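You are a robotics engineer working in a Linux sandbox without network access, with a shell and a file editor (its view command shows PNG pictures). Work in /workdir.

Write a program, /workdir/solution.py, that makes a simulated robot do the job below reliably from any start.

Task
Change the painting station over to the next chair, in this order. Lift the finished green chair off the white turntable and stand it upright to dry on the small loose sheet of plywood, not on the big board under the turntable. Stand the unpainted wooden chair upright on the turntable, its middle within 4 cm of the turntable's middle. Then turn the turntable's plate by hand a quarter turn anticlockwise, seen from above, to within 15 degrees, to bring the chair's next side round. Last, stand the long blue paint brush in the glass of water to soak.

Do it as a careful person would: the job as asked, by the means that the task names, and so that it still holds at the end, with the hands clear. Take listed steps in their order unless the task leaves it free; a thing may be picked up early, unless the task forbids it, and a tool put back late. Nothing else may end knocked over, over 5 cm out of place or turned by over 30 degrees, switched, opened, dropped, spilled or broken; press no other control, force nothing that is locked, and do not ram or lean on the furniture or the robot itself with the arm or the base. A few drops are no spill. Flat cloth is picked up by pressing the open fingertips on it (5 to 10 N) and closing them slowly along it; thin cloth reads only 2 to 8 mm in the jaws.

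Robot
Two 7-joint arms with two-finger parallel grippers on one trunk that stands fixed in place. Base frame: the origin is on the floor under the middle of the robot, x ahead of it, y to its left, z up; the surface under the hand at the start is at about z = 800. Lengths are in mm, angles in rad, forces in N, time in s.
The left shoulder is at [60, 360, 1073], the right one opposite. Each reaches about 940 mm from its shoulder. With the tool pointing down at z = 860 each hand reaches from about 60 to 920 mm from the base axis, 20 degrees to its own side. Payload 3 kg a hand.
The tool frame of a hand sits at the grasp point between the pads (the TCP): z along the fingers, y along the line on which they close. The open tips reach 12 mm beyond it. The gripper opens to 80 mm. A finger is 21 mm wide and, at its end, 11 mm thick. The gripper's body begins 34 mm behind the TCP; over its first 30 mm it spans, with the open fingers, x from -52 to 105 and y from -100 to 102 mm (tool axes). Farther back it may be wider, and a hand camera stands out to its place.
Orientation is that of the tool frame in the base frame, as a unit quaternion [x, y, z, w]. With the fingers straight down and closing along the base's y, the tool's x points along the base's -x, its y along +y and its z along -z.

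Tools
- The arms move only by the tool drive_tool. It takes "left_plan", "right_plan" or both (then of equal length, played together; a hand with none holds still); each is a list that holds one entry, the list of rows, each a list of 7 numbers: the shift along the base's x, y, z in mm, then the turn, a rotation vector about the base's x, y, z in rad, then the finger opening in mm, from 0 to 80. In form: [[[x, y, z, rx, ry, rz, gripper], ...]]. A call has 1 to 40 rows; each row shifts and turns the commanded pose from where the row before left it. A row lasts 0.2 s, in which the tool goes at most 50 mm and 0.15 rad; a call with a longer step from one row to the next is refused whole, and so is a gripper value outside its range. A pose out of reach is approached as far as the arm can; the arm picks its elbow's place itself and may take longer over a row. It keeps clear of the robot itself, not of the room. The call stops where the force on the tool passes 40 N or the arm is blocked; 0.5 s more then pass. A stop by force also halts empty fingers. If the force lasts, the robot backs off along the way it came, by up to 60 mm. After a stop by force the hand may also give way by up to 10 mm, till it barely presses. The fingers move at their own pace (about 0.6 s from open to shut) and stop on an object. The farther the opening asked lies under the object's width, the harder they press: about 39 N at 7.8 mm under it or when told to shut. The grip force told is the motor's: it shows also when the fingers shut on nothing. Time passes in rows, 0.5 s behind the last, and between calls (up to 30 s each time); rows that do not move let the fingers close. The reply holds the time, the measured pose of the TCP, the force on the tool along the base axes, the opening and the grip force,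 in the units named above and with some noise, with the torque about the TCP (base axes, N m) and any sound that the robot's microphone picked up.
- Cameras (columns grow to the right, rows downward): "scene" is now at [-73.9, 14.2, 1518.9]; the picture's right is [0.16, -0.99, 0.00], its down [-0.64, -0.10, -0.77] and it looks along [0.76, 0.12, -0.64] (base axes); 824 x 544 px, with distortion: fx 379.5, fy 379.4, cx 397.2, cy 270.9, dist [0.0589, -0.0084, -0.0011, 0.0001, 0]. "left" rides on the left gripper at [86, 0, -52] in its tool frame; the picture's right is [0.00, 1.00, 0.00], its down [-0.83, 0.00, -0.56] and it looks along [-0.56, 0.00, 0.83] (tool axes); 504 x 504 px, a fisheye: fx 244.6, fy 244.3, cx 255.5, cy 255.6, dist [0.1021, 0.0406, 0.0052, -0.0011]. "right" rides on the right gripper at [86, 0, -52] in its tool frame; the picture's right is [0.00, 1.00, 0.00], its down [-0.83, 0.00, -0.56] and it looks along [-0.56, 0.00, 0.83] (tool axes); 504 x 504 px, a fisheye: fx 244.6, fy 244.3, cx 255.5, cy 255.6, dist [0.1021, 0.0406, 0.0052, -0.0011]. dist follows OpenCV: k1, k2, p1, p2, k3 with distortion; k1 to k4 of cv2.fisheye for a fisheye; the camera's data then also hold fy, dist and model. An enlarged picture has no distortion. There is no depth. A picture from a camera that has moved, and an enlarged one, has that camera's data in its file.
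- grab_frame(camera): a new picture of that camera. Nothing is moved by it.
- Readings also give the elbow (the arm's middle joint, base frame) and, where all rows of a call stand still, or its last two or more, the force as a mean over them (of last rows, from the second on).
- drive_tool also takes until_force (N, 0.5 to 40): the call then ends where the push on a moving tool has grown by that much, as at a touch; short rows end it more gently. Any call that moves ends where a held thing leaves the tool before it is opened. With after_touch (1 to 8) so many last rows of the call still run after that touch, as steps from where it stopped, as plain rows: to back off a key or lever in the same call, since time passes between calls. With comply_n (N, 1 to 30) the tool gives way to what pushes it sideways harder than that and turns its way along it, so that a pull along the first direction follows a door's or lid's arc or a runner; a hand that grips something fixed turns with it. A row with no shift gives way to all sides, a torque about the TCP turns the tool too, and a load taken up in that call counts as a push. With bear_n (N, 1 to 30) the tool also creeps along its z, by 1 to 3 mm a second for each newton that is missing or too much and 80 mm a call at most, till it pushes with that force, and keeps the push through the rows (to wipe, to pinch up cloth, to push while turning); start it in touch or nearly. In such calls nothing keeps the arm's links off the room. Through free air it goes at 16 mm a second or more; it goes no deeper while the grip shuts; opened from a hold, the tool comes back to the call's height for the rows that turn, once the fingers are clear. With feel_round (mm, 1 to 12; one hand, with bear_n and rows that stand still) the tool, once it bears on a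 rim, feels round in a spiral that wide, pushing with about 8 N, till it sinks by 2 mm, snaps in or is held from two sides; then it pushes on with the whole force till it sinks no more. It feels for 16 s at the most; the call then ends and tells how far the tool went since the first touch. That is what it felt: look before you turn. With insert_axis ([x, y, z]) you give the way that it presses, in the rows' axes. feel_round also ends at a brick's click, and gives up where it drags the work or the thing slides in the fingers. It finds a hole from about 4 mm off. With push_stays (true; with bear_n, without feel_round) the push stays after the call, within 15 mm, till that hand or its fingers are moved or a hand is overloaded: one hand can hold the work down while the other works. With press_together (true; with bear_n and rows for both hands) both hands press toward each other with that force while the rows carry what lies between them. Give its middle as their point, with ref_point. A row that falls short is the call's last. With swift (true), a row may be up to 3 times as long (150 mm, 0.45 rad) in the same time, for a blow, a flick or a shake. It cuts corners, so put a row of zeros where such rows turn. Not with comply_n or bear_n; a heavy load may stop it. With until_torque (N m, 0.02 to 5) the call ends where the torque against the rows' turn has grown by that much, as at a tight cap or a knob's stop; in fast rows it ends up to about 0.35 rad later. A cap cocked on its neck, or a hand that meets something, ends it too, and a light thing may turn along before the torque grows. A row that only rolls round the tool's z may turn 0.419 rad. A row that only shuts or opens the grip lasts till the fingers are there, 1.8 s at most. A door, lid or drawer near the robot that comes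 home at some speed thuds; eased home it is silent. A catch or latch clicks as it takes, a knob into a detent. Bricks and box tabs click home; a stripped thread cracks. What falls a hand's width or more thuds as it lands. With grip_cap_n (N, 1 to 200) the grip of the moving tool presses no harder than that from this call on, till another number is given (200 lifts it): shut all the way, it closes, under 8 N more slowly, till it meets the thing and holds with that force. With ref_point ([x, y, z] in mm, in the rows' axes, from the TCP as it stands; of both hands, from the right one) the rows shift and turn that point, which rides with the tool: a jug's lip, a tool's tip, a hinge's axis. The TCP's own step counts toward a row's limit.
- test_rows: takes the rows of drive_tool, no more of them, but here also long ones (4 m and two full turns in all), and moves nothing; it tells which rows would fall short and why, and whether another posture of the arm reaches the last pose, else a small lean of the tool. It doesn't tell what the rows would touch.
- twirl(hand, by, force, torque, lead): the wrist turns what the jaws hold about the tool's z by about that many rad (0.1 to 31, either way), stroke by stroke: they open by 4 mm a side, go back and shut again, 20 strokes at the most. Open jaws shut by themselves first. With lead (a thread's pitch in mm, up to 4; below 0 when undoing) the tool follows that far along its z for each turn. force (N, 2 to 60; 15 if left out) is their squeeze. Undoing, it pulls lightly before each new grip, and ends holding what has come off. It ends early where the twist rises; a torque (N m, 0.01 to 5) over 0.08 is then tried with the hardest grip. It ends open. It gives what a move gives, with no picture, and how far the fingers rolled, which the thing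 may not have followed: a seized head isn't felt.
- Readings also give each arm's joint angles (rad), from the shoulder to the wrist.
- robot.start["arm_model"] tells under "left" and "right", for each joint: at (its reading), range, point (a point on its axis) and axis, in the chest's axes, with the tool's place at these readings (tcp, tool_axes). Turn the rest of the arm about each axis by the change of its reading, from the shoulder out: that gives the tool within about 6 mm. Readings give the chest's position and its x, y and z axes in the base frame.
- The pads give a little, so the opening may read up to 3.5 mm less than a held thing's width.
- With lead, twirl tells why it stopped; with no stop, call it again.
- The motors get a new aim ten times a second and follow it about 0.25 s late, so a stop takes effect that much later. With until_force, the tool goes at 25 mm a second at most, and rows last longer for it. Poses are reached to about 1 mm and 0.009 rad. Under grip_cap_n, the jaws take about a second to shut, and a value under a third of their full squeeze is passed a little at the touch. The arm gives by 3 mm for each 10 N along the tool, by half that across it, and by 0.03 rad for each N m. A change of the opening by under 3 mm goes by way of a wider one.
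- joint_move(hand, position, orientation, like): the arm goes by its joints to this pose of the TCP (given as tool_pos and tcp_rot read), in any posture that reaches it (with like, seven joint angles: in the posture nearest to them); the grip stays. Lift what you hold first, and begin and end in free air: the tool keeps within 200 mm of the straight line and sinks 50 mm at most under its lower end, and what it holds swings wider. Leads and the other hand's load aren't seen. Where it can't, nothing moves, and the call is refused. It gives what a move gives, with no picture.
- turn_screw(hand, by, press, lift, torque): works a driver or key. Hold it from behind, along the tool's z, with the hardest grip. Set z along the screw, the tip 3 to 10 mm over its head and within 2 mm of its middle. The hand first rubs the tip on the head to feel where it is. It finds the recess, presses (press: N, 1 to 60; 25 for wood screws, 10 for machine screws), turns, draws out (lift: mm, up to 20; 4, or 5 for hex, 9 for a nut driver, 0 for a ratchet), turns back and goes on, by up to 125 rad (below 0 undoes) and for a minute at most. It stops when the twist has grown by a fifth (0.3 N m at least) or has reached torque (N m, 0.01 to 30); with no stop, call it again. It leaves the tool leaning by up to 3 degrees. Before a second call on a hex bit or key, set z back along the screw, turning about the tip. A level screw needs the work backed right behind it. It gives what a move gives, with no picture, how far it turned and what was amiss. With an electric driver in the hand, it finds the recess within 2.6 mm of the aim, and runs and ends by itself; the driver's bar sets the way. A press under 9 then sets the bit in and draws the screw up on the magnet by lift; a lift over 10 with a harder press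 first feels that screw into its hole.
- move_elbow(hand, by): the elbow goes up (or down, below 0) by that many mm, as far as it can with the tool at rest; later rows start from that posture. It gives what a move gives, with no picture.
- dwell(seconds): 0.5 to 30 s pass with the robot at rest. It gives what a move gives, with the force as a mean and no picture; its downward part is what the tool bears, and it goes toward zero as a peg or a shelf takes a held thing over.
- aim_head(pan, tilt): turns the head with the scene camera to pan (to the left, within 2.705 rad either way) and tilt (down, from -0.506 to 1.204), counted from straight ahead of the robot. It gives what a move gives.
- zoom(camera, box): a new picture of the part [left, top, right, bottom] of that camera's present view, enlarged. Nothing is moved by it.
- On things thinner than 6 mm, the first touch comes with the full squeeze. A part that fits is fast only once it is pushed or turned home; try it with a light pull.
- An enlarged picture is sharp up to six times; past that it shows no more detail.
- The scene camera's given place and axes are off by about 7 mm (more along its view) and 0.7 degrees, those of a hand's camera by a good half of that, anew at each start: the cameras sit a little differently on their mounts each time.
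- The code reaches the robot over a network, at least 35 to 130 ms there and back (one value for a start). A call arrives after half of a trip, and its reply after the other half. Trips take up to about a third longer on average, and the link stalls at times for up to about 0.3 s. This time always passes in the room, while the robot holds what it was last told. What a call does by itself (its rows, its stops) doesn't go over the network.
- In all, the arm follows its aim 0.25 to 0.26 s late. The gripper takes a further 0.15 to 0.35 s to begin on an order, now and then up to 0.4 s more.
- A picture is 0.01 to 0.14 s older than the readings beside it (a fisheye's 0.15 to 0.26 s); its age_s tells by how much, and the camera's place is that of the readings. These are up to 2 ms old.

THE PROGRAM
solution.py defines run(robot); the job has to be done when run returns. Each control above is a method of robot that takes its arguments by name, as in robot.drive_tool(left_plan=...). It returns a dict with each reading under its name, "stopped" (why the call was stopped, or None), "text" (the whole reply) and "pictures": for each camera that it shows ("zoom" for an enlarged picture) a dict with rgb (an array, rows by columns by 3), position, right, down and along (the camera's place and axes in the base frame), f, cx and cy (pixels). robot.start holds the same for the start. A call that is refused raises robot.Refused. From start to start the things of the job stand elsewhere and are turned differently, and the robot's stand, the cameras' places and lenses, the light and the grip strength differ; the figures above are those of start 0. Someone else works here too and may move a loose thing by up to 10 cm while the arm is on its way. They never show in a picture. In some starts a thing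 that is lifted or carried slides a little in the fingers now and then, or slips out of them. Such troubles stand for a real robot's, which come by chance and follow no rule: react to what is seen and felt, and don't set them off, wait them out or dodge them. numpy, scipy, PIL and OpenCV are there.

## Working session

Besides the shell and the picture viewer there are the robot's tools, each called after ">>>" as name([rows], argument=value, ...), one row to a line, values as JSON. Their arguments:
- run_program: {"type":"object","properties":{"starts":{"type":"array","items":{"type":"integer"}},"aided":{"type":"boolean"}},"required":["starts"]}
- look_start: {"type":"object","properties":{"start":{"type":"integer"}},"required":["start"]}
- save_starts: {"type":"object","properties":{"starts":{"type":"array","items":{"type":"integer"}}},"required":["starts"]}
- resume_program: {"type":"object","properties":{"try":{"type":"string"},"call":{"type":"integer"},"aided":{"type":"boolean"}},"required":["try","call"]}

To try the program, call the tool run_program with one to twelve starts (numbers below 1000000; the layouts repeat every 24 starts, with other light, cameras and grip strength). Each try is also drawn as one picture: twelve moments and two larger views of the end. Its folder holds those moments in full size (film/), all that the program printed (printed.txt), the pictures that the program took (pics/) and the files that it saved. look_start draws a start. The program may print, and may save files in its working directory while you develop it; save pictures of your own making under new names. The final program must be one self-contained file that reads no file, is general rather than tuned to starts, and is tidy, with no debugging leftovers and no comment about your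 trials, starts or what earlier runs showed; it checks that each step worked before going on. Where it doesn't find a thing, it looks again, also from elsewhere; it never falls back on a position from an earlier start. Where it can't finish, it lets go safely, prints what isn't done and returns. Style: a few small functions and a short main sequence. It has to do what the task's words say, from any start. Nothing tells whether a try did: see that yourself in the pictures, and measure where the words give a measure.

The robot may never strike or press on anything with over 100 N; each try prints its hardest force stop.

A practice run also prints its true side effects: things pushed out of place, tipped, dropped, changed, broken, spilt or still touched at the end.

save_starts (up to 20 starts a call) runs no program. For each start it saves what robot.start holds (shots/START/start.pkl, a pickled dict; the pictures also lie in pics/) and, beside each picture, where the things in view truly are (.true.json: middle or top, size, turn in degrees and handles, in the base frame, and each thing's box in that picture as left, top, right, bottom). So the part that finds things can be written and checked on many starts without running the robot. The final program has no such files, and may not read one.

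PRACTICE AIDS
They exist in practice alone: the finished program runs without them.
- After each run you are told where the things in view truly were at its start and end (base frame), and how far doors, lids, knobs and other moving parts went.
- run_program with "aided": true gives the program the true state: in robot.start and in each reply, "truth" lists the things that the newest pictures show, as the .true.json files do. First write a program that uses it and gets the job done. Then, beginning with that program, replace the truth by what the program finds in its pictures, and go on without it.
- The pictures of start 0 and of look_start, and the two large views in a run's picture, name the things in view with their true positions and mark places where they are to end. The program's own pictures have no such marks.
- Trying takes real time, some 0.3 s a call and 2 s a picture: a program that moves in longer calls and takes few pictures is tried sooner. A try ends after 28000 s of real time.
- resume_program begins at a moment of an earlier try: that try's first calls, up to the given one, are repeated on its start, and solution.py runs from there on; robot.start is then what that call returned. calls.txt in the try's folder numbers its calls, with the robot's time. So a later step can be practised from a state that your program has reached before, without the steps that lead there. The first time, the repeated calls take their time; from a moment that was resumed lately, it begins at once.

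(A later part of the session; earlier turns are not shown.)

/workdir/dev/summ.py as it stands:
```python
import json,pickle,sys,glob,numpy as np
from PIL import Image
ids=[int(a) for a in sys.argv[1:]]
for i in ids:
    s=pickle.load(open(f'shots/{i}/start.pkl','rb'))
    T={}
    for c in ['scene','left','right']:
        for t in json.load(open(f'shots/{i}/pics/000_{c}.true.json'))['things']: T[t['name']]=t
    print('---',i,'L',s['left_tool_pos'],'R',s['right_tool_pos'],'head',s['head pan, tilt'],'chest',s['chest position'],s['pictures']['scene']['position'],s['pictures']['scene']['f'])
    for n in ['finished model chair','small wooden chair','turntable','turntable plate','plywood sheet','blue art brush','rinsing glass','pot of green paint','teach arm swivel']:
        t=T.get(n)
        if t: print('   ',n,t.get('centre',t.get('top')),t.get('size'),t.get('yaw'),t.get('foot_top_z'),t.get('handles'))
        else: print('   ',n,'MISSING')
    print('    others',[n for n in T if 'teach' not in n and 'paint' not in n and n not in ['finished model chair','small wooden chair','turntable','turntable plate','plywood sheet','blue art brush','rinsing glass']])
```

```bash
cd /workdir; python3 dev/summ.py 12 13 14 15 16 17 18 19 20 21 22 23 | grep -v -e others -e 'pot of' -e teach | sed 's/None//g; s/\.0//g'
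python3 -c "
from PIL import Image
W=Image.new('RGB',(618*3,408*4))
for j in range(12):
    W.paste(Image.open(f'shots/{12+j}/pics/000_scene.png').resize((618,408)),((j%3)*618,(j//3)*408))
W.save(f'dev/m0.png')
"
```

```text
--- 12 L [408.9, 35.8, 1110.6] R [482.8, -392.7, 1127.3] head [-0.126, 0.824] chest [-0, -0.1, 1072.9] [ -79.6  -10.7 1507.9] 333
    finished model chair [868, -314, 965] [72, 90, 170] -137 [880, 1049] 
    small wooden chair [679, -469, 885] [72, 90, 170] -140 [800, 969] 
    turntable [924, -341, 880] [190, 190] -180  
    turntable plate [924, -341, 872]    [[786, -341, 872]]
    plywood sheet [386, 308, 804] [225, 164, 9] -63 [800, 809] 
    blue art brush [486, -35, 805] [225, 9, 10] 12 [800, 810] 
    rinsing glass [483, -201, 846] [80, 78, 92] 154 [800, 892] 
--- 13 L [577.7, -15.6, 1187.2] R [421.3, -441.2, 1136.1] head [-049, 0.874] chest [0.1, 0, 1072.9] [ -82.    -4.1 1503.7] 358.2
    finished model chair [977, -339, 965] [72, 90, 170] 122 [880, 1049] 
    small wooden chair [619, -460, 885] [72, 90, 170] 148 [800, 969] 
    turntable [924, -391, 880] [190, 190] -180  
    turntable plate [924, -391, 872]    [[786, -391, 872]]
    plywood sheet [350, 224, 804] [225, 164, 9] -176 [800, 809] 
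    blue art brush [334, -461, 805] [225, 9, 10] 6 [800, 810] 
    rinsing glass [501, -282, 846] [80, 78, 92] 85 [800, 892] 
--- 14 L [571.9, 31.9, 1127.7] R [320.9, -363.9, 1212.6] head [-0.173, 0.873] chest [-0.1, 0.1, 1073] [ -83.   -14.1 1503.9] 374.7
    finished model chair [861, -255, 965] [72, 90, 170] -170 [880, 1049] 
    small wooden chair [623, -354, 885] [72, 90, 170] 137 [800, 969] 
    turntable [874, -341, 880] [190, 190] -180  
    turntable plate [874, -341, 872]    [[736, -341, 872]]
    plywood sheet [450, 110, 804] [225, 164, 9] 172 [800, 809] 
    blue art brush [416, -65, 805] [225, 9, 10] -2 [800, 810] 
    rinsing glass [224, -164, 846] [80, 78, 92] -1 [800, 892] 
--- 15 L [597.7, -15.9, 1150.3] R [322.4, -362.5, 1167.2] head [-0.374, 0.86] chest [0.1, -0, 1073] [ -86.7  -30.2 1504.9] 393.6
    finished model chair [927, -389, 965] [72, 90, 170] -174 [880, 1049] 
    small wooden chair [677, -415, 885] [72, 90, 170] -156 [800, 969] 
    turntable [924, -341, 880] [190, 190] -180  
    turntable plate [924, -341, 872]    [[786, -341, 872]]
    plywood sheet [494, 111, 804] [225, 164, 9] 125 [800, 809] 
    blue art brush [406, -404, 805] [225, 9, 10] 10 [800, 810] 
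    rinsing glass [310, -244, 846] [80, 78, 92] -93 [800, 892] 
--- 16 L [485, -16.2, 1186.6] R [307.3, -375.5, 1178.7] head [-0.124, 0.831] chest [-0.2, 0, 1073.1] [ -80.   -10.5 1507.4] 417.7
    finished model chair [969, -377, 965] [72, 90, 170] -120 [880, 1049] 
    small wooden chair [702, -475, 885] [72, 90, 170] 69 [800, 969] 
    turntable [924, -391, 880] [190, 190] -180  
    turntable plate [924, -391, 872]    [[786, -391, 872]]
    plywood sheet [435, 11, 804] [225, 164, 9] -42 [800, 809] 
    blue art brush [340, -424, 805] [225, 9, 10] 139 [800, 810] 
    rinsing glass [494, -346, 846] [80, 78, 92] 62 [800, 892] 
--- 17 L [629.2, 21.3, 1201.8] R [345.5, -414.6, 1194.1] head [-0.265, 0.688] chest [-0.1, 0.1, 1073] [ -75.4  -24.1 1520.1] 360.1
    finished model chair [917, -345, 965] [72, 90, 170] -11 [880, 1049] 
    small wooden chair [669, -425, 885] [72, 90, 170] -77 [800, 969] 
    turntable [924, -391, 880] [190, 190] -180  
    turntable plate [924, -391, 872]    [[786, -391, 872]]
    plywood sheet [426, 226, 804] [225, 164, 9] 90 [800, 809] 
    blue art brush [416, -419, 805] [225, 9, 10] 83 [800, 810] 
    rinsing glass [458, 2, 846] [80, 78, 92] 135 [800, 892] 
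--- 18 L [533.6, 27.4, 1107.8] R [401.4, -397.4, 1137.9] head [-0.202, 0.883] chest [0.1, -0.2, 1072.9] [ -84.   -16.3 1503. ] 381.5
    finished model chair [958, -354, 965] [72, 90, 170] -39 [880, 1049] 
    small wooden chair [697, -446, 885] [72, 90, 170] -45 [800, 969] 
    turntable [873, -341, 880] [190, 190] 180  
    turntable plate [873, -341, 872]    [[735, -341, 872]]
    plywood sheet [299, 202, 804] [225, 164, 9] 23 [800, 809] 
    blue art brush [351, -333, 805] [225, 9, 10] 20 [800, 810] 
    rinsing glass [459, -66, 846] [80, 78, 92] -70 [800, 892] 
--- 19 L [408.6, 36.7, 1103.5] R [342.3, -343.6, 1157.6] head [017, 0.859] chest [0, 0, 1073.1] [-890e+01  1.500e+00  1.505e+03] 415
    finished model chair [943, -333, 965] [72, 90, 170] 8 [880, 1049] 
    small wooden chair [671, -419, 885] [72, 90, 170] 53 [800, 969] 
    turntable [974, -341, 880] [190, 190] -180  
    turntable plate [974, -341, 872]    [[836, -341, 872]]
    plywood sheet [429, 147, 804] [225, 164, 9] 83 [800, 809] 
    blue art brush [496, -353, 805] [225, 9, 10] 105 [800, 810] 
    rinsing glass [490, -104, 846] [80, 78, 92] -170 [800, 892] 
--- 20 L [485.1, 7.5, 1116.5] R [359.7, -450.9, 1164.9] head [-051, 0.857] chest [0, 0.2, 1072.8] [ -81.    -4.2 1505.1] 324.4
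    finished model chair [993, -338, 965] [72, 90, 170] -92 [880, 1049] 
    small wooden chair [596, -388, 885] [72, 90, 170] 146 [800, 969] 
    turntable [923, -391, 880] [190, 190] 180  
    turntable plate [923, -391, 872]    [[785, -391, 872]]
    plywood sheet [381, 180, 804] [225, 164, 9] 98 [800, 809] 
    blue art brush [427, -472, 805] [225, 9, 10] -138 [800, 810] 
    rinsing glass [448, -143, 846] [80, 78, 92] 108 [800, 892] 
--- 21 L [530.4, 25.7, 1210.1] R [378, -418.2, 1176.9] head [035, 0.731] chest [0, -0.1, 1073] [ -74.3    3.1 1516. ] 301.1
    finished model chair [933, -290, 965] [72, 90, 170] -91 [880, 1049] 
    small wooden chair [797, -427, 885] [72, 90, 170] -166 [800, 969] 
    turntable [974, -341, 880] [190, 190] -180  
    turntable plate [974, -341, 872]    [[836, -341, 872]]
    plywood sheet [399, 164, 804] [225, 164, 9] -81 [800, 809] 
    blue art brush [524, -115, 805] [225, 9, 10] -30 [800, 810] 
    rinsing glass [543, -329, 846] [80, 78, 92] -132 [800, 892] 
--- 22 L [555, -18.2, 1206.6] R [421, -355, 1115.6] head [-091, 0.843] chest [-0, -0.1, 1072.9] [ -80.4   -7.6 1506.4] 345.4
    finished model chair [931, -262, 965] [72, 90, 170] -16 [880, 1049] 
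    small wooden chair [679, -350, 885] [72, 90, 170] -141 [800, 969] 
    turntable [924, -341, 880] [190, 190] -180  
    turntable plate [924, -341, 872]    [[786, -341, 872]]
    plywood sheet [438, 131, 804] [225, 164, 9] 167 [800, 809] 
    blue art brush [323, -196, 805] [225, 9, 10] -56 [800, 810] 
    rinsing glass [505, -266, 846] [80, 78, 92] -100 [800, 892] 
--- 23 L [484.5, -26.3, 1119.7] R [325.7, -359.9, 1129.5] head [-0.298, 0.822] chest [0.1, 0, 1073.1] [ -82.6  -25.  1508.1] 344.3
    finished model chair [976, -414, 965] [72, 90, 170] 49 [880, 1049] 
    small wooden chair [664, -503, 885] [72, 90, 170] 3 [800, 969] 
    turntable [924, -391, 880] [190, 190] -180  
    turntable plate [924, -391, 872]    [[786, -391, 872]]
    plywood sheet [381, 35, 804] [225, 164, 9] -131 [800, 809] 
    blue art brush [374, -459, 805] [225, 9, 10] -171 [800, 810] 
    rinsing glass [298, -259, 846] [80, 78, 92] -33 [800, 892] 
```

View /workdir/dev/m0.png

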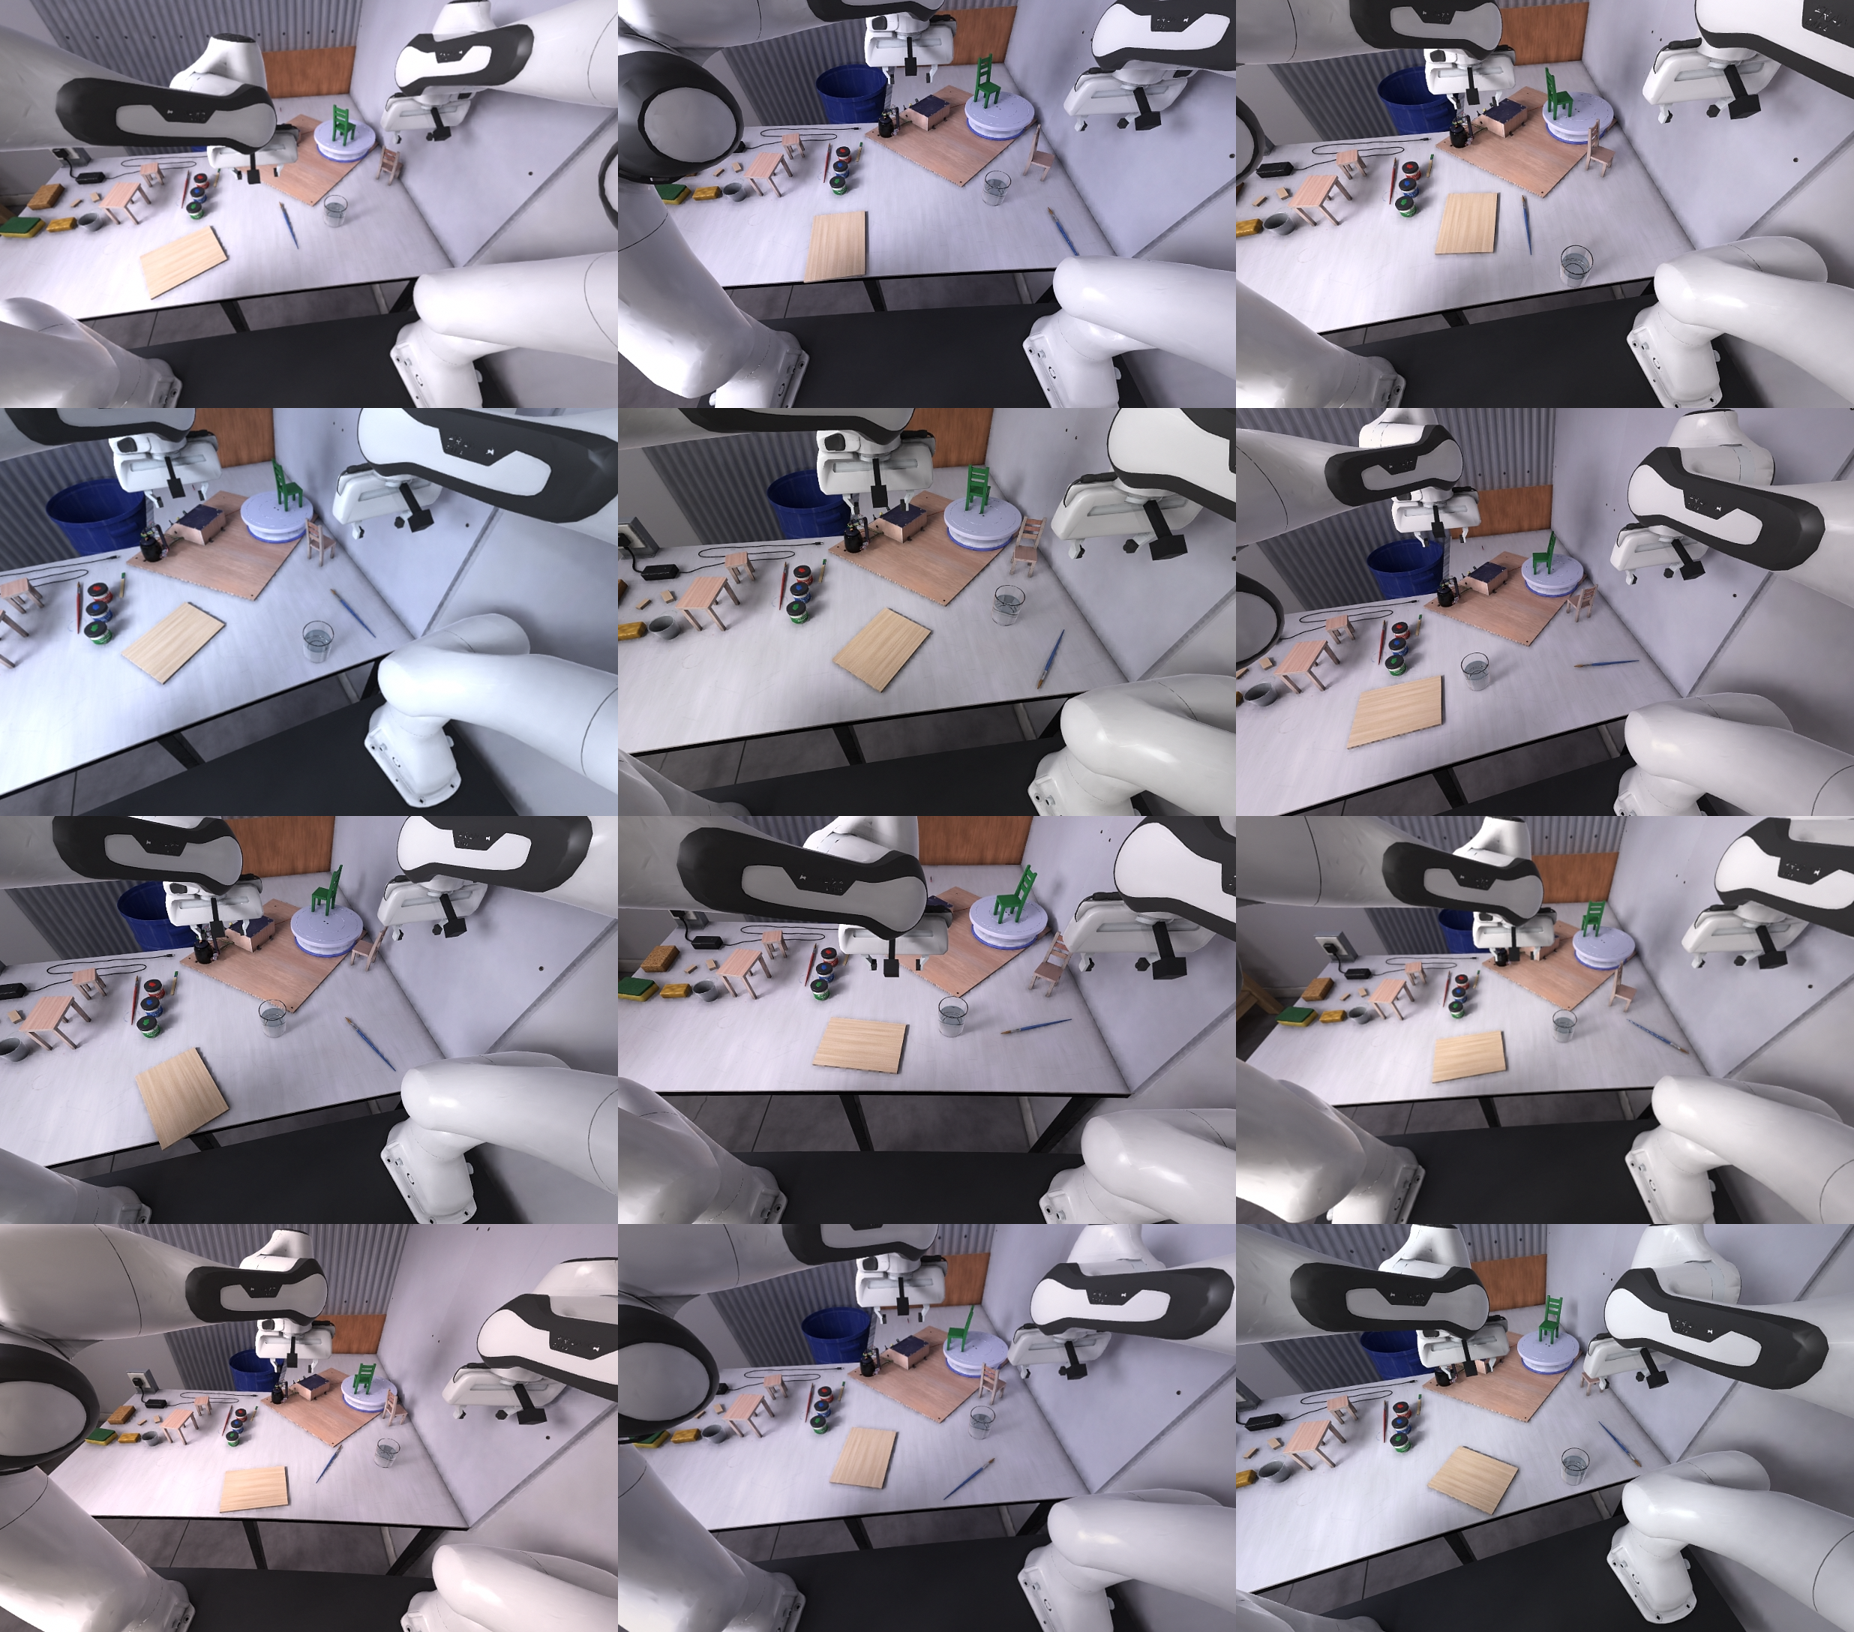

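```bash
cd /workdir; cat > dev/cam.py <<'E'
import numpy as np, cv2, json
def project(c, P):
    P=np.asarray(P,float); d=P-np.asarray(c['position'])
    x,y,z=d@np.asarray(c['right']),d@np.asarray(c['down']),d@np.asarray(c['along'])
    m=c.get('model'); fy=c.get('fy',c['f'])
    if m=='fisheye':
        r=np.hypot(x,y)+1e-9; t=np.arctan2(r,z); k=c['dist']
        s=t*(1+k[0]*t**2+k[1]*t**4+k[2]*t**6+k[3]*t**8)/r; u,v=x*s,y*s
    else:
        u,v=x/z,y/z
        if m=='radial':
            k1,k2,p1,p2,k3=c['dist']; r=u*u+v*v; s=1+k1*r+k2*r*r+k3*r**3
            u,v=u*s+2*p1*u*v+p2*(r+2*u*u),v*s+p1*(r+2*v*v)+2*p2*u*v
    return np.stack([c['cx']+c['f']*u,c['cy']+fy*v],-1)
def rays(c,px):
    px=np.asarray(px,float).reshape(-1,1,2); K=np.array([[c['f'],0,c['cx']],[0,c.get('fy',c['f']),c['cy']],[0,0,1]])
    if c.get('model')=='fisheye': u=cv2.fisheye.undistortPoints(px,K,np.array(c['dist'],float))
    else: u=cv2.undistortPoints(px,K,np.array(c.get('dist',[0]*5),float))
    u=u.reshape(-1,2); d=u[:,:1]*np.array(c['right'])+u[:,1:]*np.array(c['down'])+np.array(c['along'])
    return d/np.linalg.norm(d,axis=1,keepdims=True)
def onplane(c,px,z):
    d=rays(c,px); o=np.array(c['position']); return o+d*((z-o[2])/d[:,2:])
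E
python3 - <<'E'
import sys; sys.path.insert(0,'dev')
from cam import *
c=json.load(open('shots/0/pics/000_scene.json'))
print(onplane(c,[[748,484],[580,163],[660,330],[175,403],[498,316],[379,232],[500,185]],800))
c=json.load(open('shots/0/pics/000_right.json'))
print(onplane(c,[[165,32],[185,240],[226,410],[400,38]],800))
E
cat dev/cam.py > solution.py; cat >> solution.py <<'E'
from scipy.spatial.transform import Rotation as Rot
import pickle
def zoom(robot,cam,c,P,half):
    u,v=project(c,P); return robot.zoom(camera=cam,box=[int(u-half),int(v-half),int(u+half),int(v+half)])
def tool(az,tilt,roll=0):
    return Rot.from_euler('z',az,degrees=True)*Rot.from_euler('y',180-tilt,degrees=True)*Rot.from_euler('z',roll,degrees=True)
def run(robot):
    s=robot.start; T={t['name']:t for t in s['truth']}
    r=robot.joint_move(hand='left',position=[300,560,1200],orientation=[0,1,0,0]); print(r['text']); print(r.keys())
    r=robot.grab_frame(camera='scene'); c=r['pictures']['scene']; print(r['text'])
    for n,h in [('finished model chair',45),('small wooden chair',50),('turntable plate',65),('blue art brush',60),('rinsing glass',40)]:
        r=zoom(robot,'scene',c,T[n]['centre'],h); p=r['pictures']['zoom']; print({k:(v if k!='rgb' else v.shape) for k,v in p.items()})
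    print(r['text'])
    g=np.array(T['finished model chair']['centre']); w=np.array(T['small wooden chair']['centre'])
    for pos,az,tilt,tg in [([800,-330,1120],0,30,g),([800,-150,1100],-40,45,g),([600,-330,1050],0,0,w),([650,-200,1000],-60,30,w)]:
        try:
            r=robot.joint_move(hand='right',position=pos,orientation=list(tool(az,tilt).as_quat())); print(r['text'])
        except robot.Refused as e: print('refused',e); continue
        r=robot.grab_frame(camera='right'); c=r['pictures']['right']
        r=zoom(robot,'right',c,tg,100); p=r['pictures']['zoom']; print({k:(v if k!='rgb' else v.shape) for k,v in p.items()})
    r=robot.test_rows(right_plan=[[[400,0,0,0,0,0,80]]]); print(r)
    r=robot.drive_tool(right_plan=[[[0,0,30,0,0,0,80]]]); print(r['text'],r['pictures'].keys())
E
```

```text
[[ 302.91714636 -533.71149651  800.        ]
 [1608.66561473 -521.90857002  800.        ]
 [ 648.27349173 -518.21216415  800.        ]
 [ 284.11321087  530.74612637  800.        ]
 [ 632.50894692 -136.75406597  800.        ]
 [ 960.52354605  238.44652893  800.        ]
 [1358.61297721 -175.14267439  800.        ]]
[[ 295.27624959 -527.23235894  800.        ]
 [ 597.92325218 -536.53007678  800.        ]
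 [1316.06434873 -523.90634836  800.        ]
 [ 293.12775405 -230.26860682  800.        ]]
```

>>> run_program(starts=[0], aided=true)

```text
start 0: the program ran to its end; ended at 15 s after 21 calls; force stops 0; side effects: none; picture: runs/003_start0/film.png
truly, at the start (base frame, mm): finished model chair middle [951.0, -306.0, 965.0], turned 132.0 degrees; plywood sheet middle [440.0, 307.0, 804.0], turned -136.0 degrees; small wooden chair middle [696.0, -368.0, 885.0], turned 50.0 degrees; turntable top [974.0, -341.0, 880.0], turned -180.0 degrees; turntable plate middle [974.0, -341.0, 872.0], turned to 0.0 degrees (shut 0.0, open 90.0); blue art brush middle [390.0, -77.0, 805.0], turned 100.0 degrees; rinsing glass middle [544.0, -203.0, 846.0], turned -10.0 degrees; teach arm upper link middle [913.0, 108.0, 927.0], turned to -0.0 degrees (shut 0.0, open 60.0); teach arm fore link middle [904.0, 83.0, 890.0], turned to 0.0 degrees (shut 0.0, open 100.0); teach arm hand middle [899.0, 99.0, 838.0], turned to 0.0 degrees (shut 0.0, open 110.0); lid of the green paint middle [620.0, 295.0, 845.0], turned 180.0 degrees; lid of the blue paint middle [700.0, 295.0, 845.0], turned 180.0 degrees; teach arm swivel middle [937.0, 133.0, 884.0], turned to -0.0 degrees (shut 0.0, open -45.0); lid of the red paint middle [780.0, 295.0, 845.0], turned 180.0 degrees; pot of green paint middle [620.0, 295.0, 823.0], turned 180.0 degrees; pot of blue paint middle [700.0, 295.0, 823.0], turned 180.0 degrees
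truly, at the end (base frame, mm): finished model chair middle [951.0, -306.0, 965.0], turned 132.0 degrees; plywood sheet middle [440.0, 307.0, 804.0], turned -136.0 degrees; small wooden chair middle [696.0, -368.0, 885.0], turned 50.0 degrees; turntable top [974.0, -341.0, 880.0], turned -180.0 degrees; turntable plate middle [974.0, -341.0, 872.0], turned to 0.0 degrees (shut 0.0, open 90.0); blue art brush middle [390.0, -77.0, 805.0], turned 100.0 degrees; rinsing glass middle [544.0, -203.0, 846.0], turned -10.0 degrees; teach arm fore link middle [904.0, 83.0, 890.0], turned to 0.0 degrees (shut 0.0, open 100.0); teach arm upper link middle [913.0, 108.0, 927.0], turned to -0.0 degrees (shut 0.0, open 60.0); teach arm hand middle [899.0, 99.0, 838.0], turned to 0.0 degrees (shut 0.0, open 110.0)
truly, parts that move: turntable plate turns from 0 (shut) to 90 (open) degrees: 0 at the start, 0 to 0 on the way, 0 at the end; teach arm upper link turns from 0 (shut) to 60 (open) degrees: -0 at the start, -0 to -0 on the way, -0 at the end; teach arm fore link turns from 0 (shut) to 100 (open) degrees: 0 at the start, 0 to 0 on the way, 0 at the end; teach arm hand turns from 0 (shut) to 110 (open) degrees: 0 at the start, 0 to 0 on the way, 0 at the end; teach arm swivel turns from 0 (shut) to -45 (open) degrees: -0 at the start, -0 to -0 on the way, -0 at the end
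r', 'centre': [951.0, -306.0, 965.0], 'size': [72.0, 90.0, 170.0], 'yaw': 132.0, 'tilt': 0, 'foot_top_z': [880.0, 1049.0]}, {'name': 'plywood sheet', 'centre': [440.0, 307.0, 804.0], 'size': [225.0, 164.0, 9.0], 'yaw': -136.0, 'tilt': 0, 'foot_top_z': [800.0, 809.0]}, {'name': 'small wooden chair', 'centre': [696.0, -368.0, 885.0], 'size': [72.0, 90.0, 170.0], 'yaw': 50.0, 'tilt': 0, 'foot_top_z': [800.0, 969.0]}, {'name': 'turntable', 'top': [974.0, -341.0, 880.0], 'size': [190.0, 190.0], 'yaw': -180.0}, {'name': 'turntable plate', 'centre': [974.0, -341.0, 872.0], 'handles': [[836.0, -341.0, 872.0]], 'moves': 'turns', 'axis': [0.0, 0.0, 1.0], 'pivot': [974.0, -341.0, 870.0], 'now': 0.0, 'shut_open': [0.0, 90.0]}, {'name': 'blue art brush', 'centre': [390.0, -77.0, 805.0], 'size': [225.0, 9.0, 10.0], 'yaw': 100.0, 'tilt': 0, 'foot_top_z': [800.0, 810.0]}, {'name': 'rinsing glass', 'centre': [544.0, -203.0, 846.0], 'size': [80.0, 78.0, 92.0], 'yaw': -10.0, 'tilt': 0, 'foot_top_z': [800.0, 892.0]}, {'name': 'teach arm fore link', 'centre': [904.0, 83.0, 890.0], 'handles': [[903.0, 83.0, 896.0]], 'moves': 'turns', 'axis': [-0.77, 0.64, 0.0], 'pivot': [894.0, 89.0, 941.0], 'now': 0.0, 'shut_open': [0.0, 100.0]}, {'name': 'teach arm upper link', 'centre': [913.0, 108.0, 927.0], 'handles': [[915.0, 112.0, 925.0]], 'moves': 'turns', 'axis': [-0.77, 0.64, 0.0], 'pivot': [938.0, 133.0, 909.0], 'now': -0.0, 'shut_open': [0.0, 60.0]}, {'name': 'teach arm hand', 'centre': [899.0, 99.0, 838.0], 'handles': [[900.0, 103.0, 833.0]], 'moves': 'turns', 'axis': [-0.77, 0.64, 0.0], 'pivot': [902.0, 86.0, 850.0], 'now': 0.0, 'shut_open': [0.0, 110.0]}], 'pictures': {}}
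t: 15.3
left_tool_pos: [299.8, 559.9, 1199.8]
left_tcp_rot: [0.001, 1.0, 0.001, 0.001]
left_ft_force: [0.0, -0.8, 0.5]
left_ft_torque: [0.04, 0.0, -0.03]
left_width: 79.9
left_grip_force: 0.1
left_joint angles: [-0.569, -0.791, -0.086, 2.436, -0.063, 1.492, -0.627]
left_elbow: [-85.5, 277.2, 1355.5]
right_tool_pos: [649.7, -200.5, 1030.4]
right_tcp_rot: [0.484, 0.836, -0.128, 0.223]
right_ft_force: [1.0, -0.4, 0.1]
right_ft_torque: [-0.01, 0.02, -0.03]
right_width: 80.0
right_grip_force: 0.1
right_joint angles: [1.365, 0.377, -1.066, 1.991, -0.237, 0.878, 1.541]
right_elbow: [162.2, -227.0, 1351.1]
right joints allow a turn about the tool's z of: [1.222, -5.411]
chest position: [-0.0, -0.1, 1073.0]
chest axes: [[1.0, 0.0001, 0.0], [-0.0001, 1.0, 0.0], [0.0, 0.0, 1.0]]
head pan, tilt: [0.155, 0.7] dict_keys([])
```

```bash
cd /workdir; ls runs/003_start0 runs/003_start0/*/; cat runs/003_start0/calls.txt | cut -c1-200; grep -v "^left_\|^chest\|^head" runs/003_start0/printed.txt | cut -c1-700 | head -70
```

```text
runs/003_start0:
calls.txt
film
film.png
pics
printed.txt
solution.py

runs/003_start0/film/:
00_0s.png
01_0s.png
02_3s.png
03_3s.png
04_3s.png
05_8s.png
06_8s.png
07_14s.png
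08_14s.png
09_14s.png
10_15s.png
11_15s.png

runs/003_start0/pics/:
000_left.json
000_left.png
000_right.json
000_right.png
000_scene.json
000_scene.png
002_scene.json
002_scene.png
003_zoom.json
003_zoom.png
004_zoom.json
004_zoom.png
005_zoom.json
005_zoom.png
006_zoom.json
006_zoom.png
007_zoom.json
007_zoom.png
009_right.json
009_right.png
010_zoom.json
010_zoom.png
013_right.json
013_right.png
014_zoom.json
014_zoom.png
016_right.json
016_right.png
017_zoom.json
017_zoom.png
020_right.json
020_right.png
021_zoom.json
021_zoom.png
1 2.7 s joint_move
2 2.9 s grab_frame
3 3.0 s zoom
4 3.1 s zoom
5 3.2 s zoom
6 3.4 s zoom
7 3.5 s zoom
8 5.5 s joint_move
9 5.6 s grab_frame
10 5.8 s zoom
11 8.3 s joint_move
12 8.4 s grab_frame
13 8.6 s zoom
14 11.1 s joint_move
15 11.2 s grab_frame
16 11.3 s zoom
17 14.2 s joint_move
18 14.3 s grab_frame
19 14.4 s zoom
20 14.5 s test_rows
21 15.3 s drive_tool
t: 2.7
right_tool_pos: [475.0, -413.6, 1104.0]
right_tcp_rot: [0.0, 1.0, 0.0, 0.0]
right_ft_force: [-0.5, -0.6, -0.4]
right_ft_torque: [-0.01, -0.01, 0.01]
right_width: 80.0
right_grip_force: 0.1
right_joint angles: [-0.122, -0.419, -0.007, 2.417, -0.003, 1.143, -0.126]
right_elbow: [7.2, -355.6, 1396.2]
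dict_keys(['stopped', 'text', 't', 'left_tool_pos', 'left_tcp_rot', 'left_ft_force', 'left_ft_torque', 'left_width', 'left_grip_force', 'left_joint angles', 'left_elbow', 'right_tool_pos', 'right_tcp_rot', 'right_ft_force', 'right_ft_torque', 'right_width', 'right_grip_force', 'right_joint angles', 'right_elbow', 'chest position', 'chest axes', 'head pan, tilt', 'truth', 'pictures'])
taken
{'position': array([ -73.9,   14.1, 1518.9]), 'right': array([ 0.1553, -0.9879,  0.    ]), 'down': array([-0.636 , -0.1   , -0.7652]), 'along': array([ 0.7559,  0.1189, -0.6438]), 'f': 2311.4, 'cx': -588.6, 'cy': 691.4, 'age_s': 0.044, 'rgb': (543, 824, 3)}
{'position': array([ -74. ,   14.2, 1518.9]), 'right': array([ 0.1553, -0.9879,  0.    ]), 'down': array([-0.636 , -0.1   , -0.7652]), 'along': array([ 0.7559,  0.1189, -0.6438]), 'f': 2080.4, 'cx': -679.4, 'cy': 200.0, 'age_s': 0.017, 'rgb': (543, 824, 3)}
{'position': array([ -73.9,   14.1, 1518.9]), 'right': array([ 0.1553, -0.9879,  0.    ]), 'down': array([-0.636 , -0.1   , -0.7652]), 'along': array([ 0.7559,  0.1189, -0.6438]), 'f': 1599.6, 'cx': -287.4, 'cy': 458.4, 'age_s': 0.037, 'rgb': (543, 824, 3)}
{'position': array([ -74. ,   14.2, 1518.9]), 'right': array([ 0.1553, -0.9879,  0.    ]), 'down': array([-0.636 , -0.1   , -0.7652]), 'along': array([ 0.7559,  0.1188, -0.6438]), 'f': 1740.9, 'cx': 62.7, 'cy': -292.1, 'age_s': 0.043, 'rgb': (543, 824, 3)}
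{'position': array([ -73.9,   14.1, 1518.9]), 'right': array([ 0.1553, -0.9879,  0.    ]), 'down': array([-0.636 , -0.1   , -0.7652]), 'along': array([ 0.7559,  0.1188, -0.6438]), 'f': 2592.2, 'cx': -506.1, 'cy': -149.9, 'age_s': 0.02, 'rgb': (543, 824, 3)}
6.83 times; it has an f, cx and cy of its own
t: 5.5
right_tool_pos: [799.8, -329.4, 1120.0]
right_tcp_rot: [0.002, 0.966, 0.0, 0.257]
right_ft_force: [-0.5, 1.3, 0.6]
right_ft_torque: [-0.04, 0.01, -0.03]
right_width: 80.0
right_grip_force: 0.1
right_joint angles: [0.094, 0.325, -0.058, 1.691, -0.009, 0.607, 0.056]
right_elbow: [240.8, -347.8, 1345.5]
{'position': array([ 699.6, -330.6, 1121.7]), 'right': array([5.e-03, 1.e+00, 1.e-04]), 'down': array([ 0.4361, -0.0023,  0.8999]), 'along': array([ 0.8999, -0.0044, -0.4361]), 'f': 554.7, 'cx': 196.4, 'cy': 323.4, 'age_s': 0.247, 'rgb': (504, 504, 3)}
t: 8.3
right_tool_pos: [799.7, -149.7, 1100.5]
right_tcp_rot: [0.316, 0.868, -0.133, 0.36]
right_ft_force: [0.3, -0.1, 0.1]
right_ft_torque: [0.03, 0.02, 0.0]
right_width: 80.0
right_grip_force: 0.1
right_joint angles: [0.916, 0.62, -0.7, 1.456, -0.41, 0.831, 1.316]
right_elbow: [247.5, -206.6, 1292.2]
{'position': array([ 724.4,  -88.1, 1075.6]), 'right': array([ 0.6433,  0.7656, -0.0054]), 'down': array([ 0.1457, -0.1156,  0.9826]), 'along': array([ 0.7516, -0.6328, -0.1859]), 'f': 549.8, 'cx': 293.8, 'cy': 352.1, 'age_s': 0.253, 'rgb': (504, 504, 3)}
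t: 11.1
right_tool_pos: [599.1, -330.2, 1050.2]
right_tcp_rot: [0.001, 1.0, 0.001, -0.001]
right_ft_force: [0.2, 0.4, 0.0]
right_ft_torque: [-0.01, -0.02, -0.03]
right_width: 80.0
right_grip_force: 0.0
right_joint angles: [0.227, 0.0, -0.171, 2.124, 0.003, 1.018, 0.054]
right_elbow: [140.6, -354.6, 1388.9]
{'position': array([ 513.3, -331.4, 1101.9]), 'right': array([3.5e-03, 1.0e+00, 7.0e-04]), 'down': array([ 0.8285, -0.0033,  0.56  ]), 'along': array([ 0.56  , -0.0014, -0.8285]), 'f': 550.1, 'cx': 336.4, 'cy': 183.3, 'age_s': 0.232, 'rgb': (504, 504, 3)}
t: 14.2
right_tool_pos: [650.3, -200.0, 1000.0]
right_tcp_rot: [0.485, 0.836, -0.127, 0.224]
right_ft_force: [-0.5, 0.5, 0.0]
right_ft_torque: [0.04, 0.03, -0.03]
right_width: 80.0
right_grip_force: 0.1
right_joint angles: [1.332, 0.431, -1.033, 2.016, -0.201, 0.812, 1.545]
right_elbow: [170.7, -210.3, 1343.6]
{'position': array([ 600.1, -113.9, 1002. ]), 'right': array([0.868 , 0.4965, 0.0028]), 'down': array([ 0.2146, -0.3804,  0.8995]), 'along': array([ 0.4477, -0.7802, -0.4367]), 'f': 550.7, 'cx': 348.6, 'cy': 226.3, 'age_s': 0.235, 'rgb': (504, 504, 3)}
{'stopped': None, 'text': 'right hand would fall short: row 1 (row 1: the arm is stretched; short by 181.0 mm and 0.0 rad; no clear posture reaches the last pose from here)', 'right hand would fall short': 'row 1 (row 1: the arm is stretched; short by 181.0 mm and 0.0 rad; no clear posture reaches the last pose from here)', 'truth': [{'name': 'finished model chair', 'centre': [951.0, -306.0, 965.0], 'size': [72.0, 90.0, 170.0], 'yaw': 132.0, 'tilt': 0, 'foot_top_z': [880.0, 1049.0]}, {'name': 'plywood sheet', 'centre': [440.0, 307.0, 804.0], 'size': [225.0, 164.0, 9.0], 'yaw': -136.0, 'tilt': 0, 'foot_top_z': [800.0, 809.0]}, {'name': 'small wooden chair', 'centre':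 [696.0, -368.0, 885.0], '
t: 15.3
right_tool_pos: [649.7, -200.5, 1030.4]
right_tcp_rot: [0.484, 0.836, -0.128, 0.223]
right_ft_force: [1.0, -0.4, 0.1]
right_ft_torque: [-0.01, 0.02, -0.03]
right_width: 80.0
right_grip_force: 0.1
right_joint angles: [1.365, 0.377, -1.066, 1.991, -0.237, 0.878, 1.541]
right_elbow: [162.2, -227.0, 1351.1]
right joints allow a turn about the tool's z of: [1.222, -5.411]
```

```bash
cd /workdir; cat > dev/mont.py <<'E'
import sys
from PIL import Image
# usage: mont.py out cols height files...
out,cols,h=sys.argv[1],int(sys.argv[2]),int(sys.argv[3]); ims=[Image.open(f).convert('RGB') for f in sys.argv[4:]]
ims=[i.resize((int(i.width*h/i.height),h),Image.LANCZOS) for i in ims]
rows=[ims[i:i+cols] for i in range(0,len(ims),cols)]
W=Image.new('RGB',(max(sum(i.width for i in r) for r in rows),h*len(rows)))
for y,r in enumerate(rows):
    x=0
    for i in r: W.paste(i,(x,y*h)); x+=i.width
W.save(out)
E
P=runs/003_start0/pics; python3 dev/mont.py dev/m0.png 2 440 $P/00{3,5,6,7}_zoom.png;  python3 dev/mont.py dev/m1.png 3 504 $P/009_right.png $P/010_zoom.png $P/014_zoom.png $P/016_right.png $P/017_zoom.png $P/021_zoom.png
```

```text
(no output)
```

View /workdir/dev/m0.png

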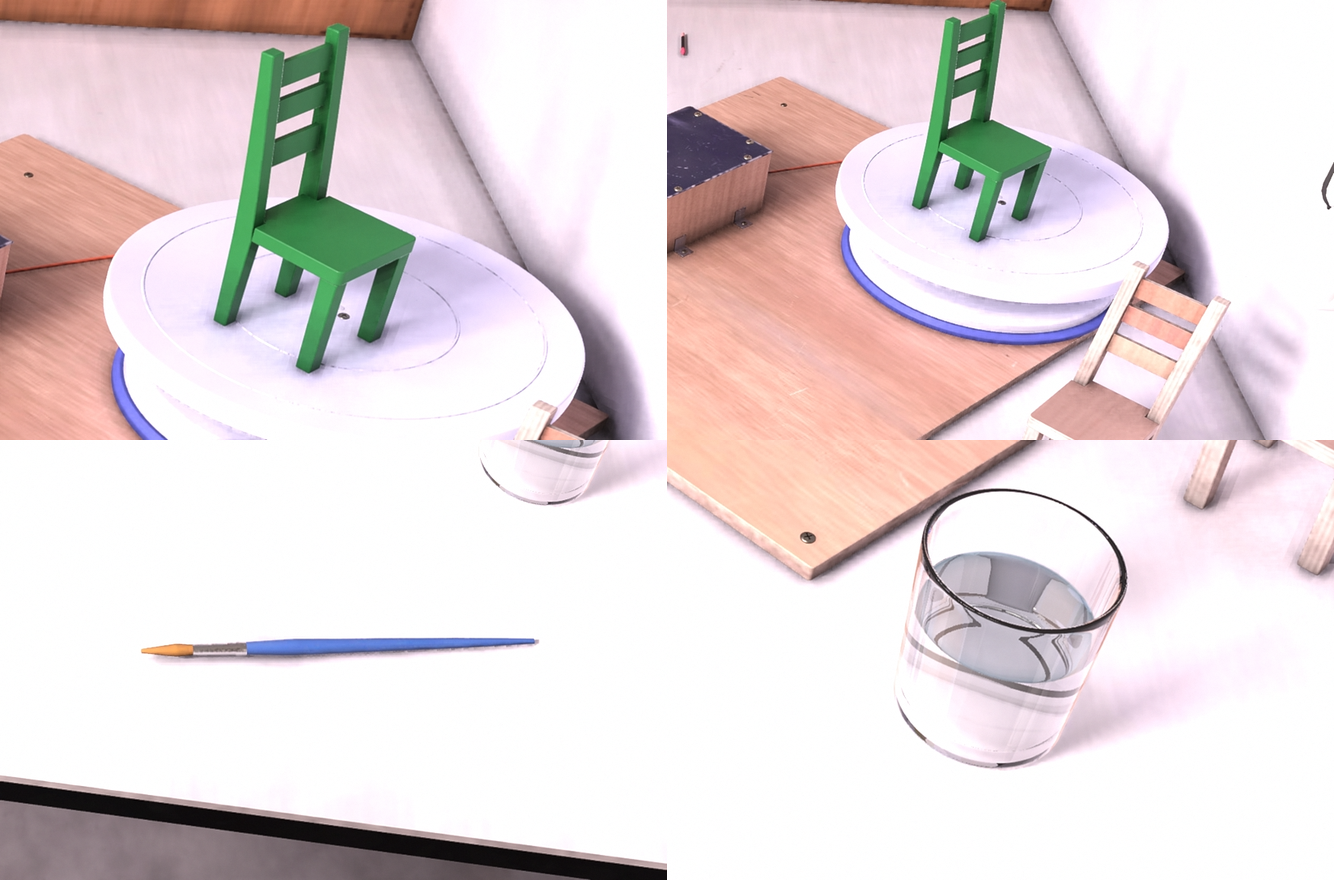

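View /workdir/dev/m1.png

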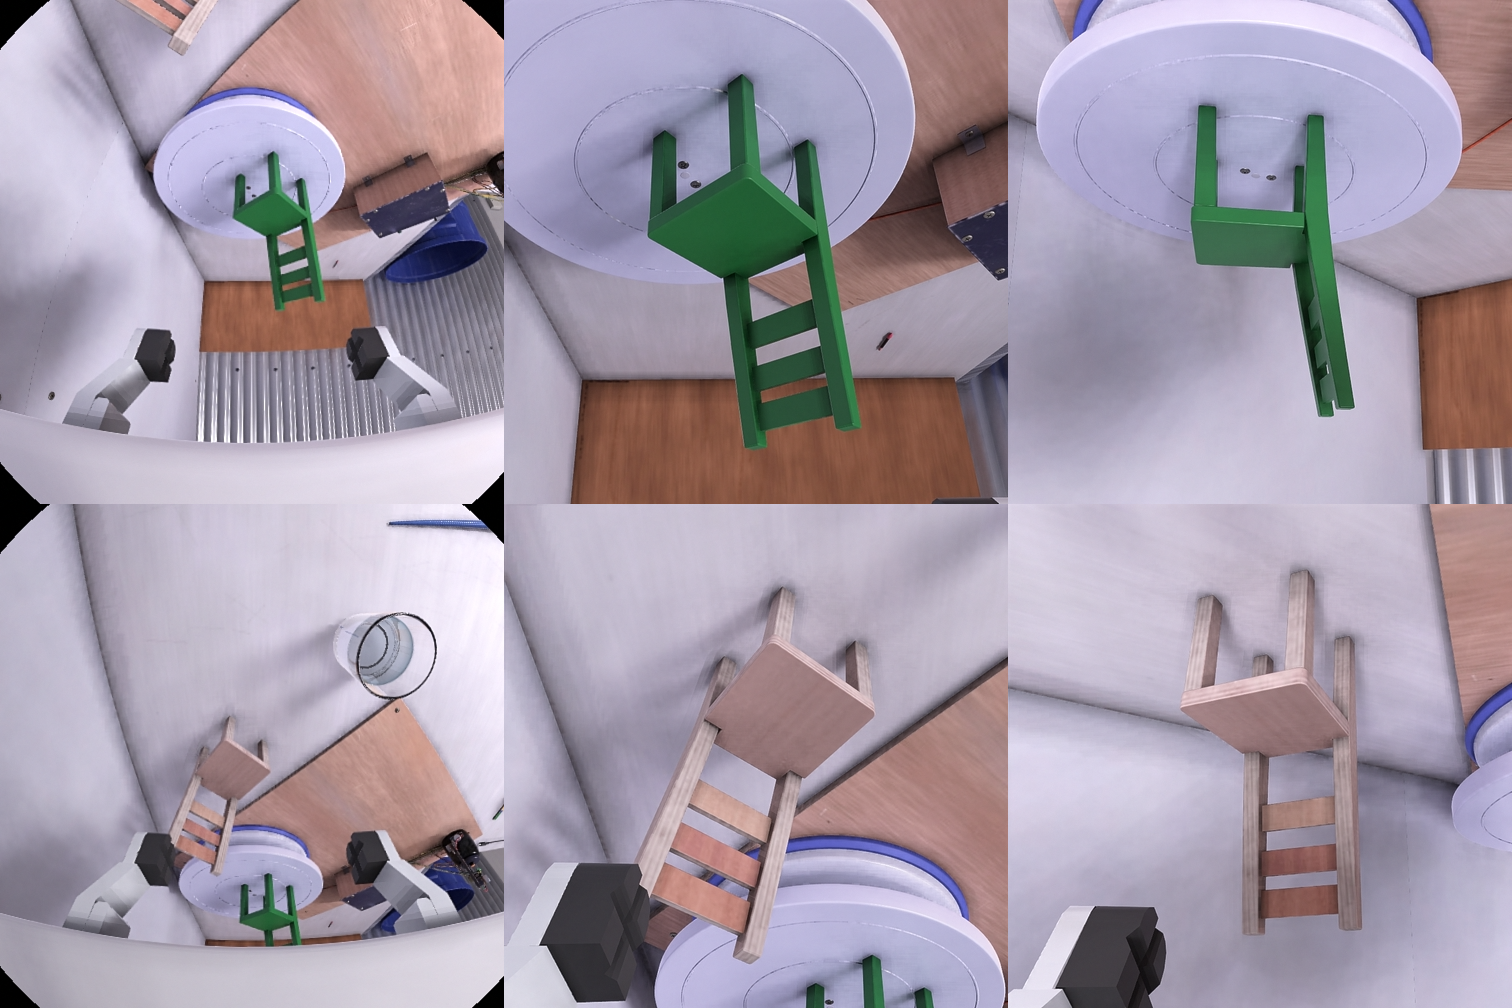

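```bash
cd /workdir; cat > dev/fitchair.py <<'E'
import sys; sys.path.insert(0,'dev')
from cam import *
from scipy.optimize import least_squares
from scipy.spatial.transform import Rotation as Rot
P='runs/003_start0/pics/'
views=[]
for n in ['003_zoom','010_zoom','014_zoom']:
    c=json.load(open(P+n+'.json')); im=cv2.imread(P+n+'.png')[...,::-1].astype(float)
    g=(im[...,1]-np.maximum(im[...,0],im[...,2]))
    m=((g>-2)&(im[...,1]>1.08*im[...,0])&(im[...,1]>1.02*im[...,2])).astype(np.float32)
    m=cv2.morphologyEx(m,cv2.MORPH_OPEN,np.ones((3,3)))
    views.append((c,im,m))
names='sx sy0 sy1 sz0 sz1 lx0 lx1 ly0 ly1 px0 px1 f0 f1 mz m0 m1 t0 t1 s1 s2 s3 sh so st'.split()
x0=[36,-20,45,57,65, 24,34,31,41, 24,34, -36,-26, 62,-30,-14, -45,-35, 106,131,155,15,0,5]
def prism(xa,xb,yz): return np.array([[x,y,z] for x in (xa,xb) for y,z in yz],float)
def parts(p):
    d=dict(zip(names,p)); globals().update(d)
    R=lambda a,b,c,e:[(a,c),(b,c),(b,e),(a,e)]
    out=[prism(-sx,sx,R(sy0,sy1,sz0,sz1))]
    for s in (-1,1):
        out+=[prism(s*lx0,s*lx1,R(ly0,ly1,0,sz0)),prism(s*px0,s*px1,[(f0,0),(f1,0),(m1,mz),(m0,mz)]),prism(s*px0,s*px1,[(m0,mz),(m1,mz),(t1,169.5),(t0,169.5)])]
    mid=lambda z:so+np.interp(z,[mz,169.5],[(m0+m1)/2,(t0+t1)/2])
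    for z in (s1,s2,s3):
        a,b=z-sh/2,z+sh/2
        out.append(prism(-px0,px0,[(mid(a)-st/2,a),(mid(a)+st/2,a),(mid(b)+st/2,b),(mid(b)-st/2,b)]))
    return out
def cams(x,i):
    c=dict(views[i][0]); e=x[len(names)+4*i:][:4]
    c['cx']+=e[0];c['cy']+=e[1]; return c,e[2],e[3]
def render(x,i,S=3):
    c,dyaw,dd=cams(x,i); h,w=views[i][2].shape; M=np.zeros((h*S,w*S),np.uint8)
    R=Rot.from_euler('z',132+dyaw,degrees=True).as_matrix()
    for v in parts(x[:len(names)]):
        uv=(project(c,v@R.T+[951,-306,880]+dd*np.array(c['along']))+.5)*S-.5
        cv2.fillConvexPoly(M,cv2.convexHull((uv*16).round().astype(np.int32)),255,shift=4)
    return cv2.resize(M,(w,h),interpolation=cv2.INTER_AREA)/255.
x=np.r_[x0,np.zeros(12)].astype(float)
for i in range(3):
    a=np.argwhere(render(x,i)>.5).mean(0); b=np.argwhere(views[i][2]>.5).mean(0); x[len(names)+4*i:][:2]=(b-a)[::-1]
for blur in (6,3,1.5):
    B=lambda m:cv2.GaussianBlur(m.astype(np.float32),(0,0),blur)[::2,::2].ravel()
    tg=[B(v[2]) for v in views]
    def res(x): return np.concatenate([B(render(x,i))-tg[i] for i in range(3)]+[(x[:len(names)]-x0)*.03,x[len(names)+2::4]*.5,x[len(names)+3::4]*.2,[(x[2]-45)*5]])
    for it in range(5):
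        r=res(x); J=np.stack([(res(x+e*.5)-res(x-e*.5)) for e in np.eye(len(x))],1); x-=np.linalg.solve(J.T@J+.05*np.eye(len(x)),J.T@r)
    print(blur,(r**2).sum())
print(dict(zip(names,x.round(1).tolist())),x[len(names):].round(1))
outs=[]
for i in range(3):
    c,dyaw,dd=cams(x,i); im=cv2.resize(views[i][1].astype(np.uint8),None,fx=2,fy=2)
    R=Rot.from_euler('z',132+dyaw,degrees=True).as_matrix(); al=[]
    for v in parts(x[:len(names)]):
        uv=(project(c,v@R.T+[951,-306,880]+dd*np.array(c['along']))+.5)*2-.5; al.append(uv)
        cv2.polylines(im,[cv2.convexHull(uv.round().astype(np.int32))],True,(255,0,0),1)
    al=np.vstack(al); a=np.maximum(al.min(0)-10,0).astype(int); b=(al.max(0)+10).astype(int)
    cv2.imwrite(f'dev/o{i}.png',im[a[1]:b[1],a[0]:b[0],::-1])
E
time python3 dev/fitchair.py; python3 dev/mont.py dev/m0.png 3 750 dev/o[012].png
```

```text
6 27.796486267314048
3 59.51783794658741
1.5 121.76260463875012
{'sx': 34.2, 'sy0': -25.9, 'sy1': 45.0, 'sz0': 60.8, 'sz1': 69.6, 'lx0': 23.9, 'lx1': 33.4, 'ly0': 34.3, 'ly1': 44.0, 'px0': 23.7, 'px1': 33.6, 'f0': -26.1, 'f1': -18.2, 'mz': 70.7, 'm0': -30.2, 'm1': -18.0, 't0': -43.0, 't1': -35.4, 's1': 106.6, 's2': 132.3, 's3': 154.3, 'sh': 13.4, 'so': -0.5, 'st': 3.5} [-15.6 -32.2   0.7   3.2   0.9   4.3  -0.6   6.5   1.7   3.6   0.1   3. ]
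real	0m51.399s
user	0m52.193s
sys	0m6.406s
```

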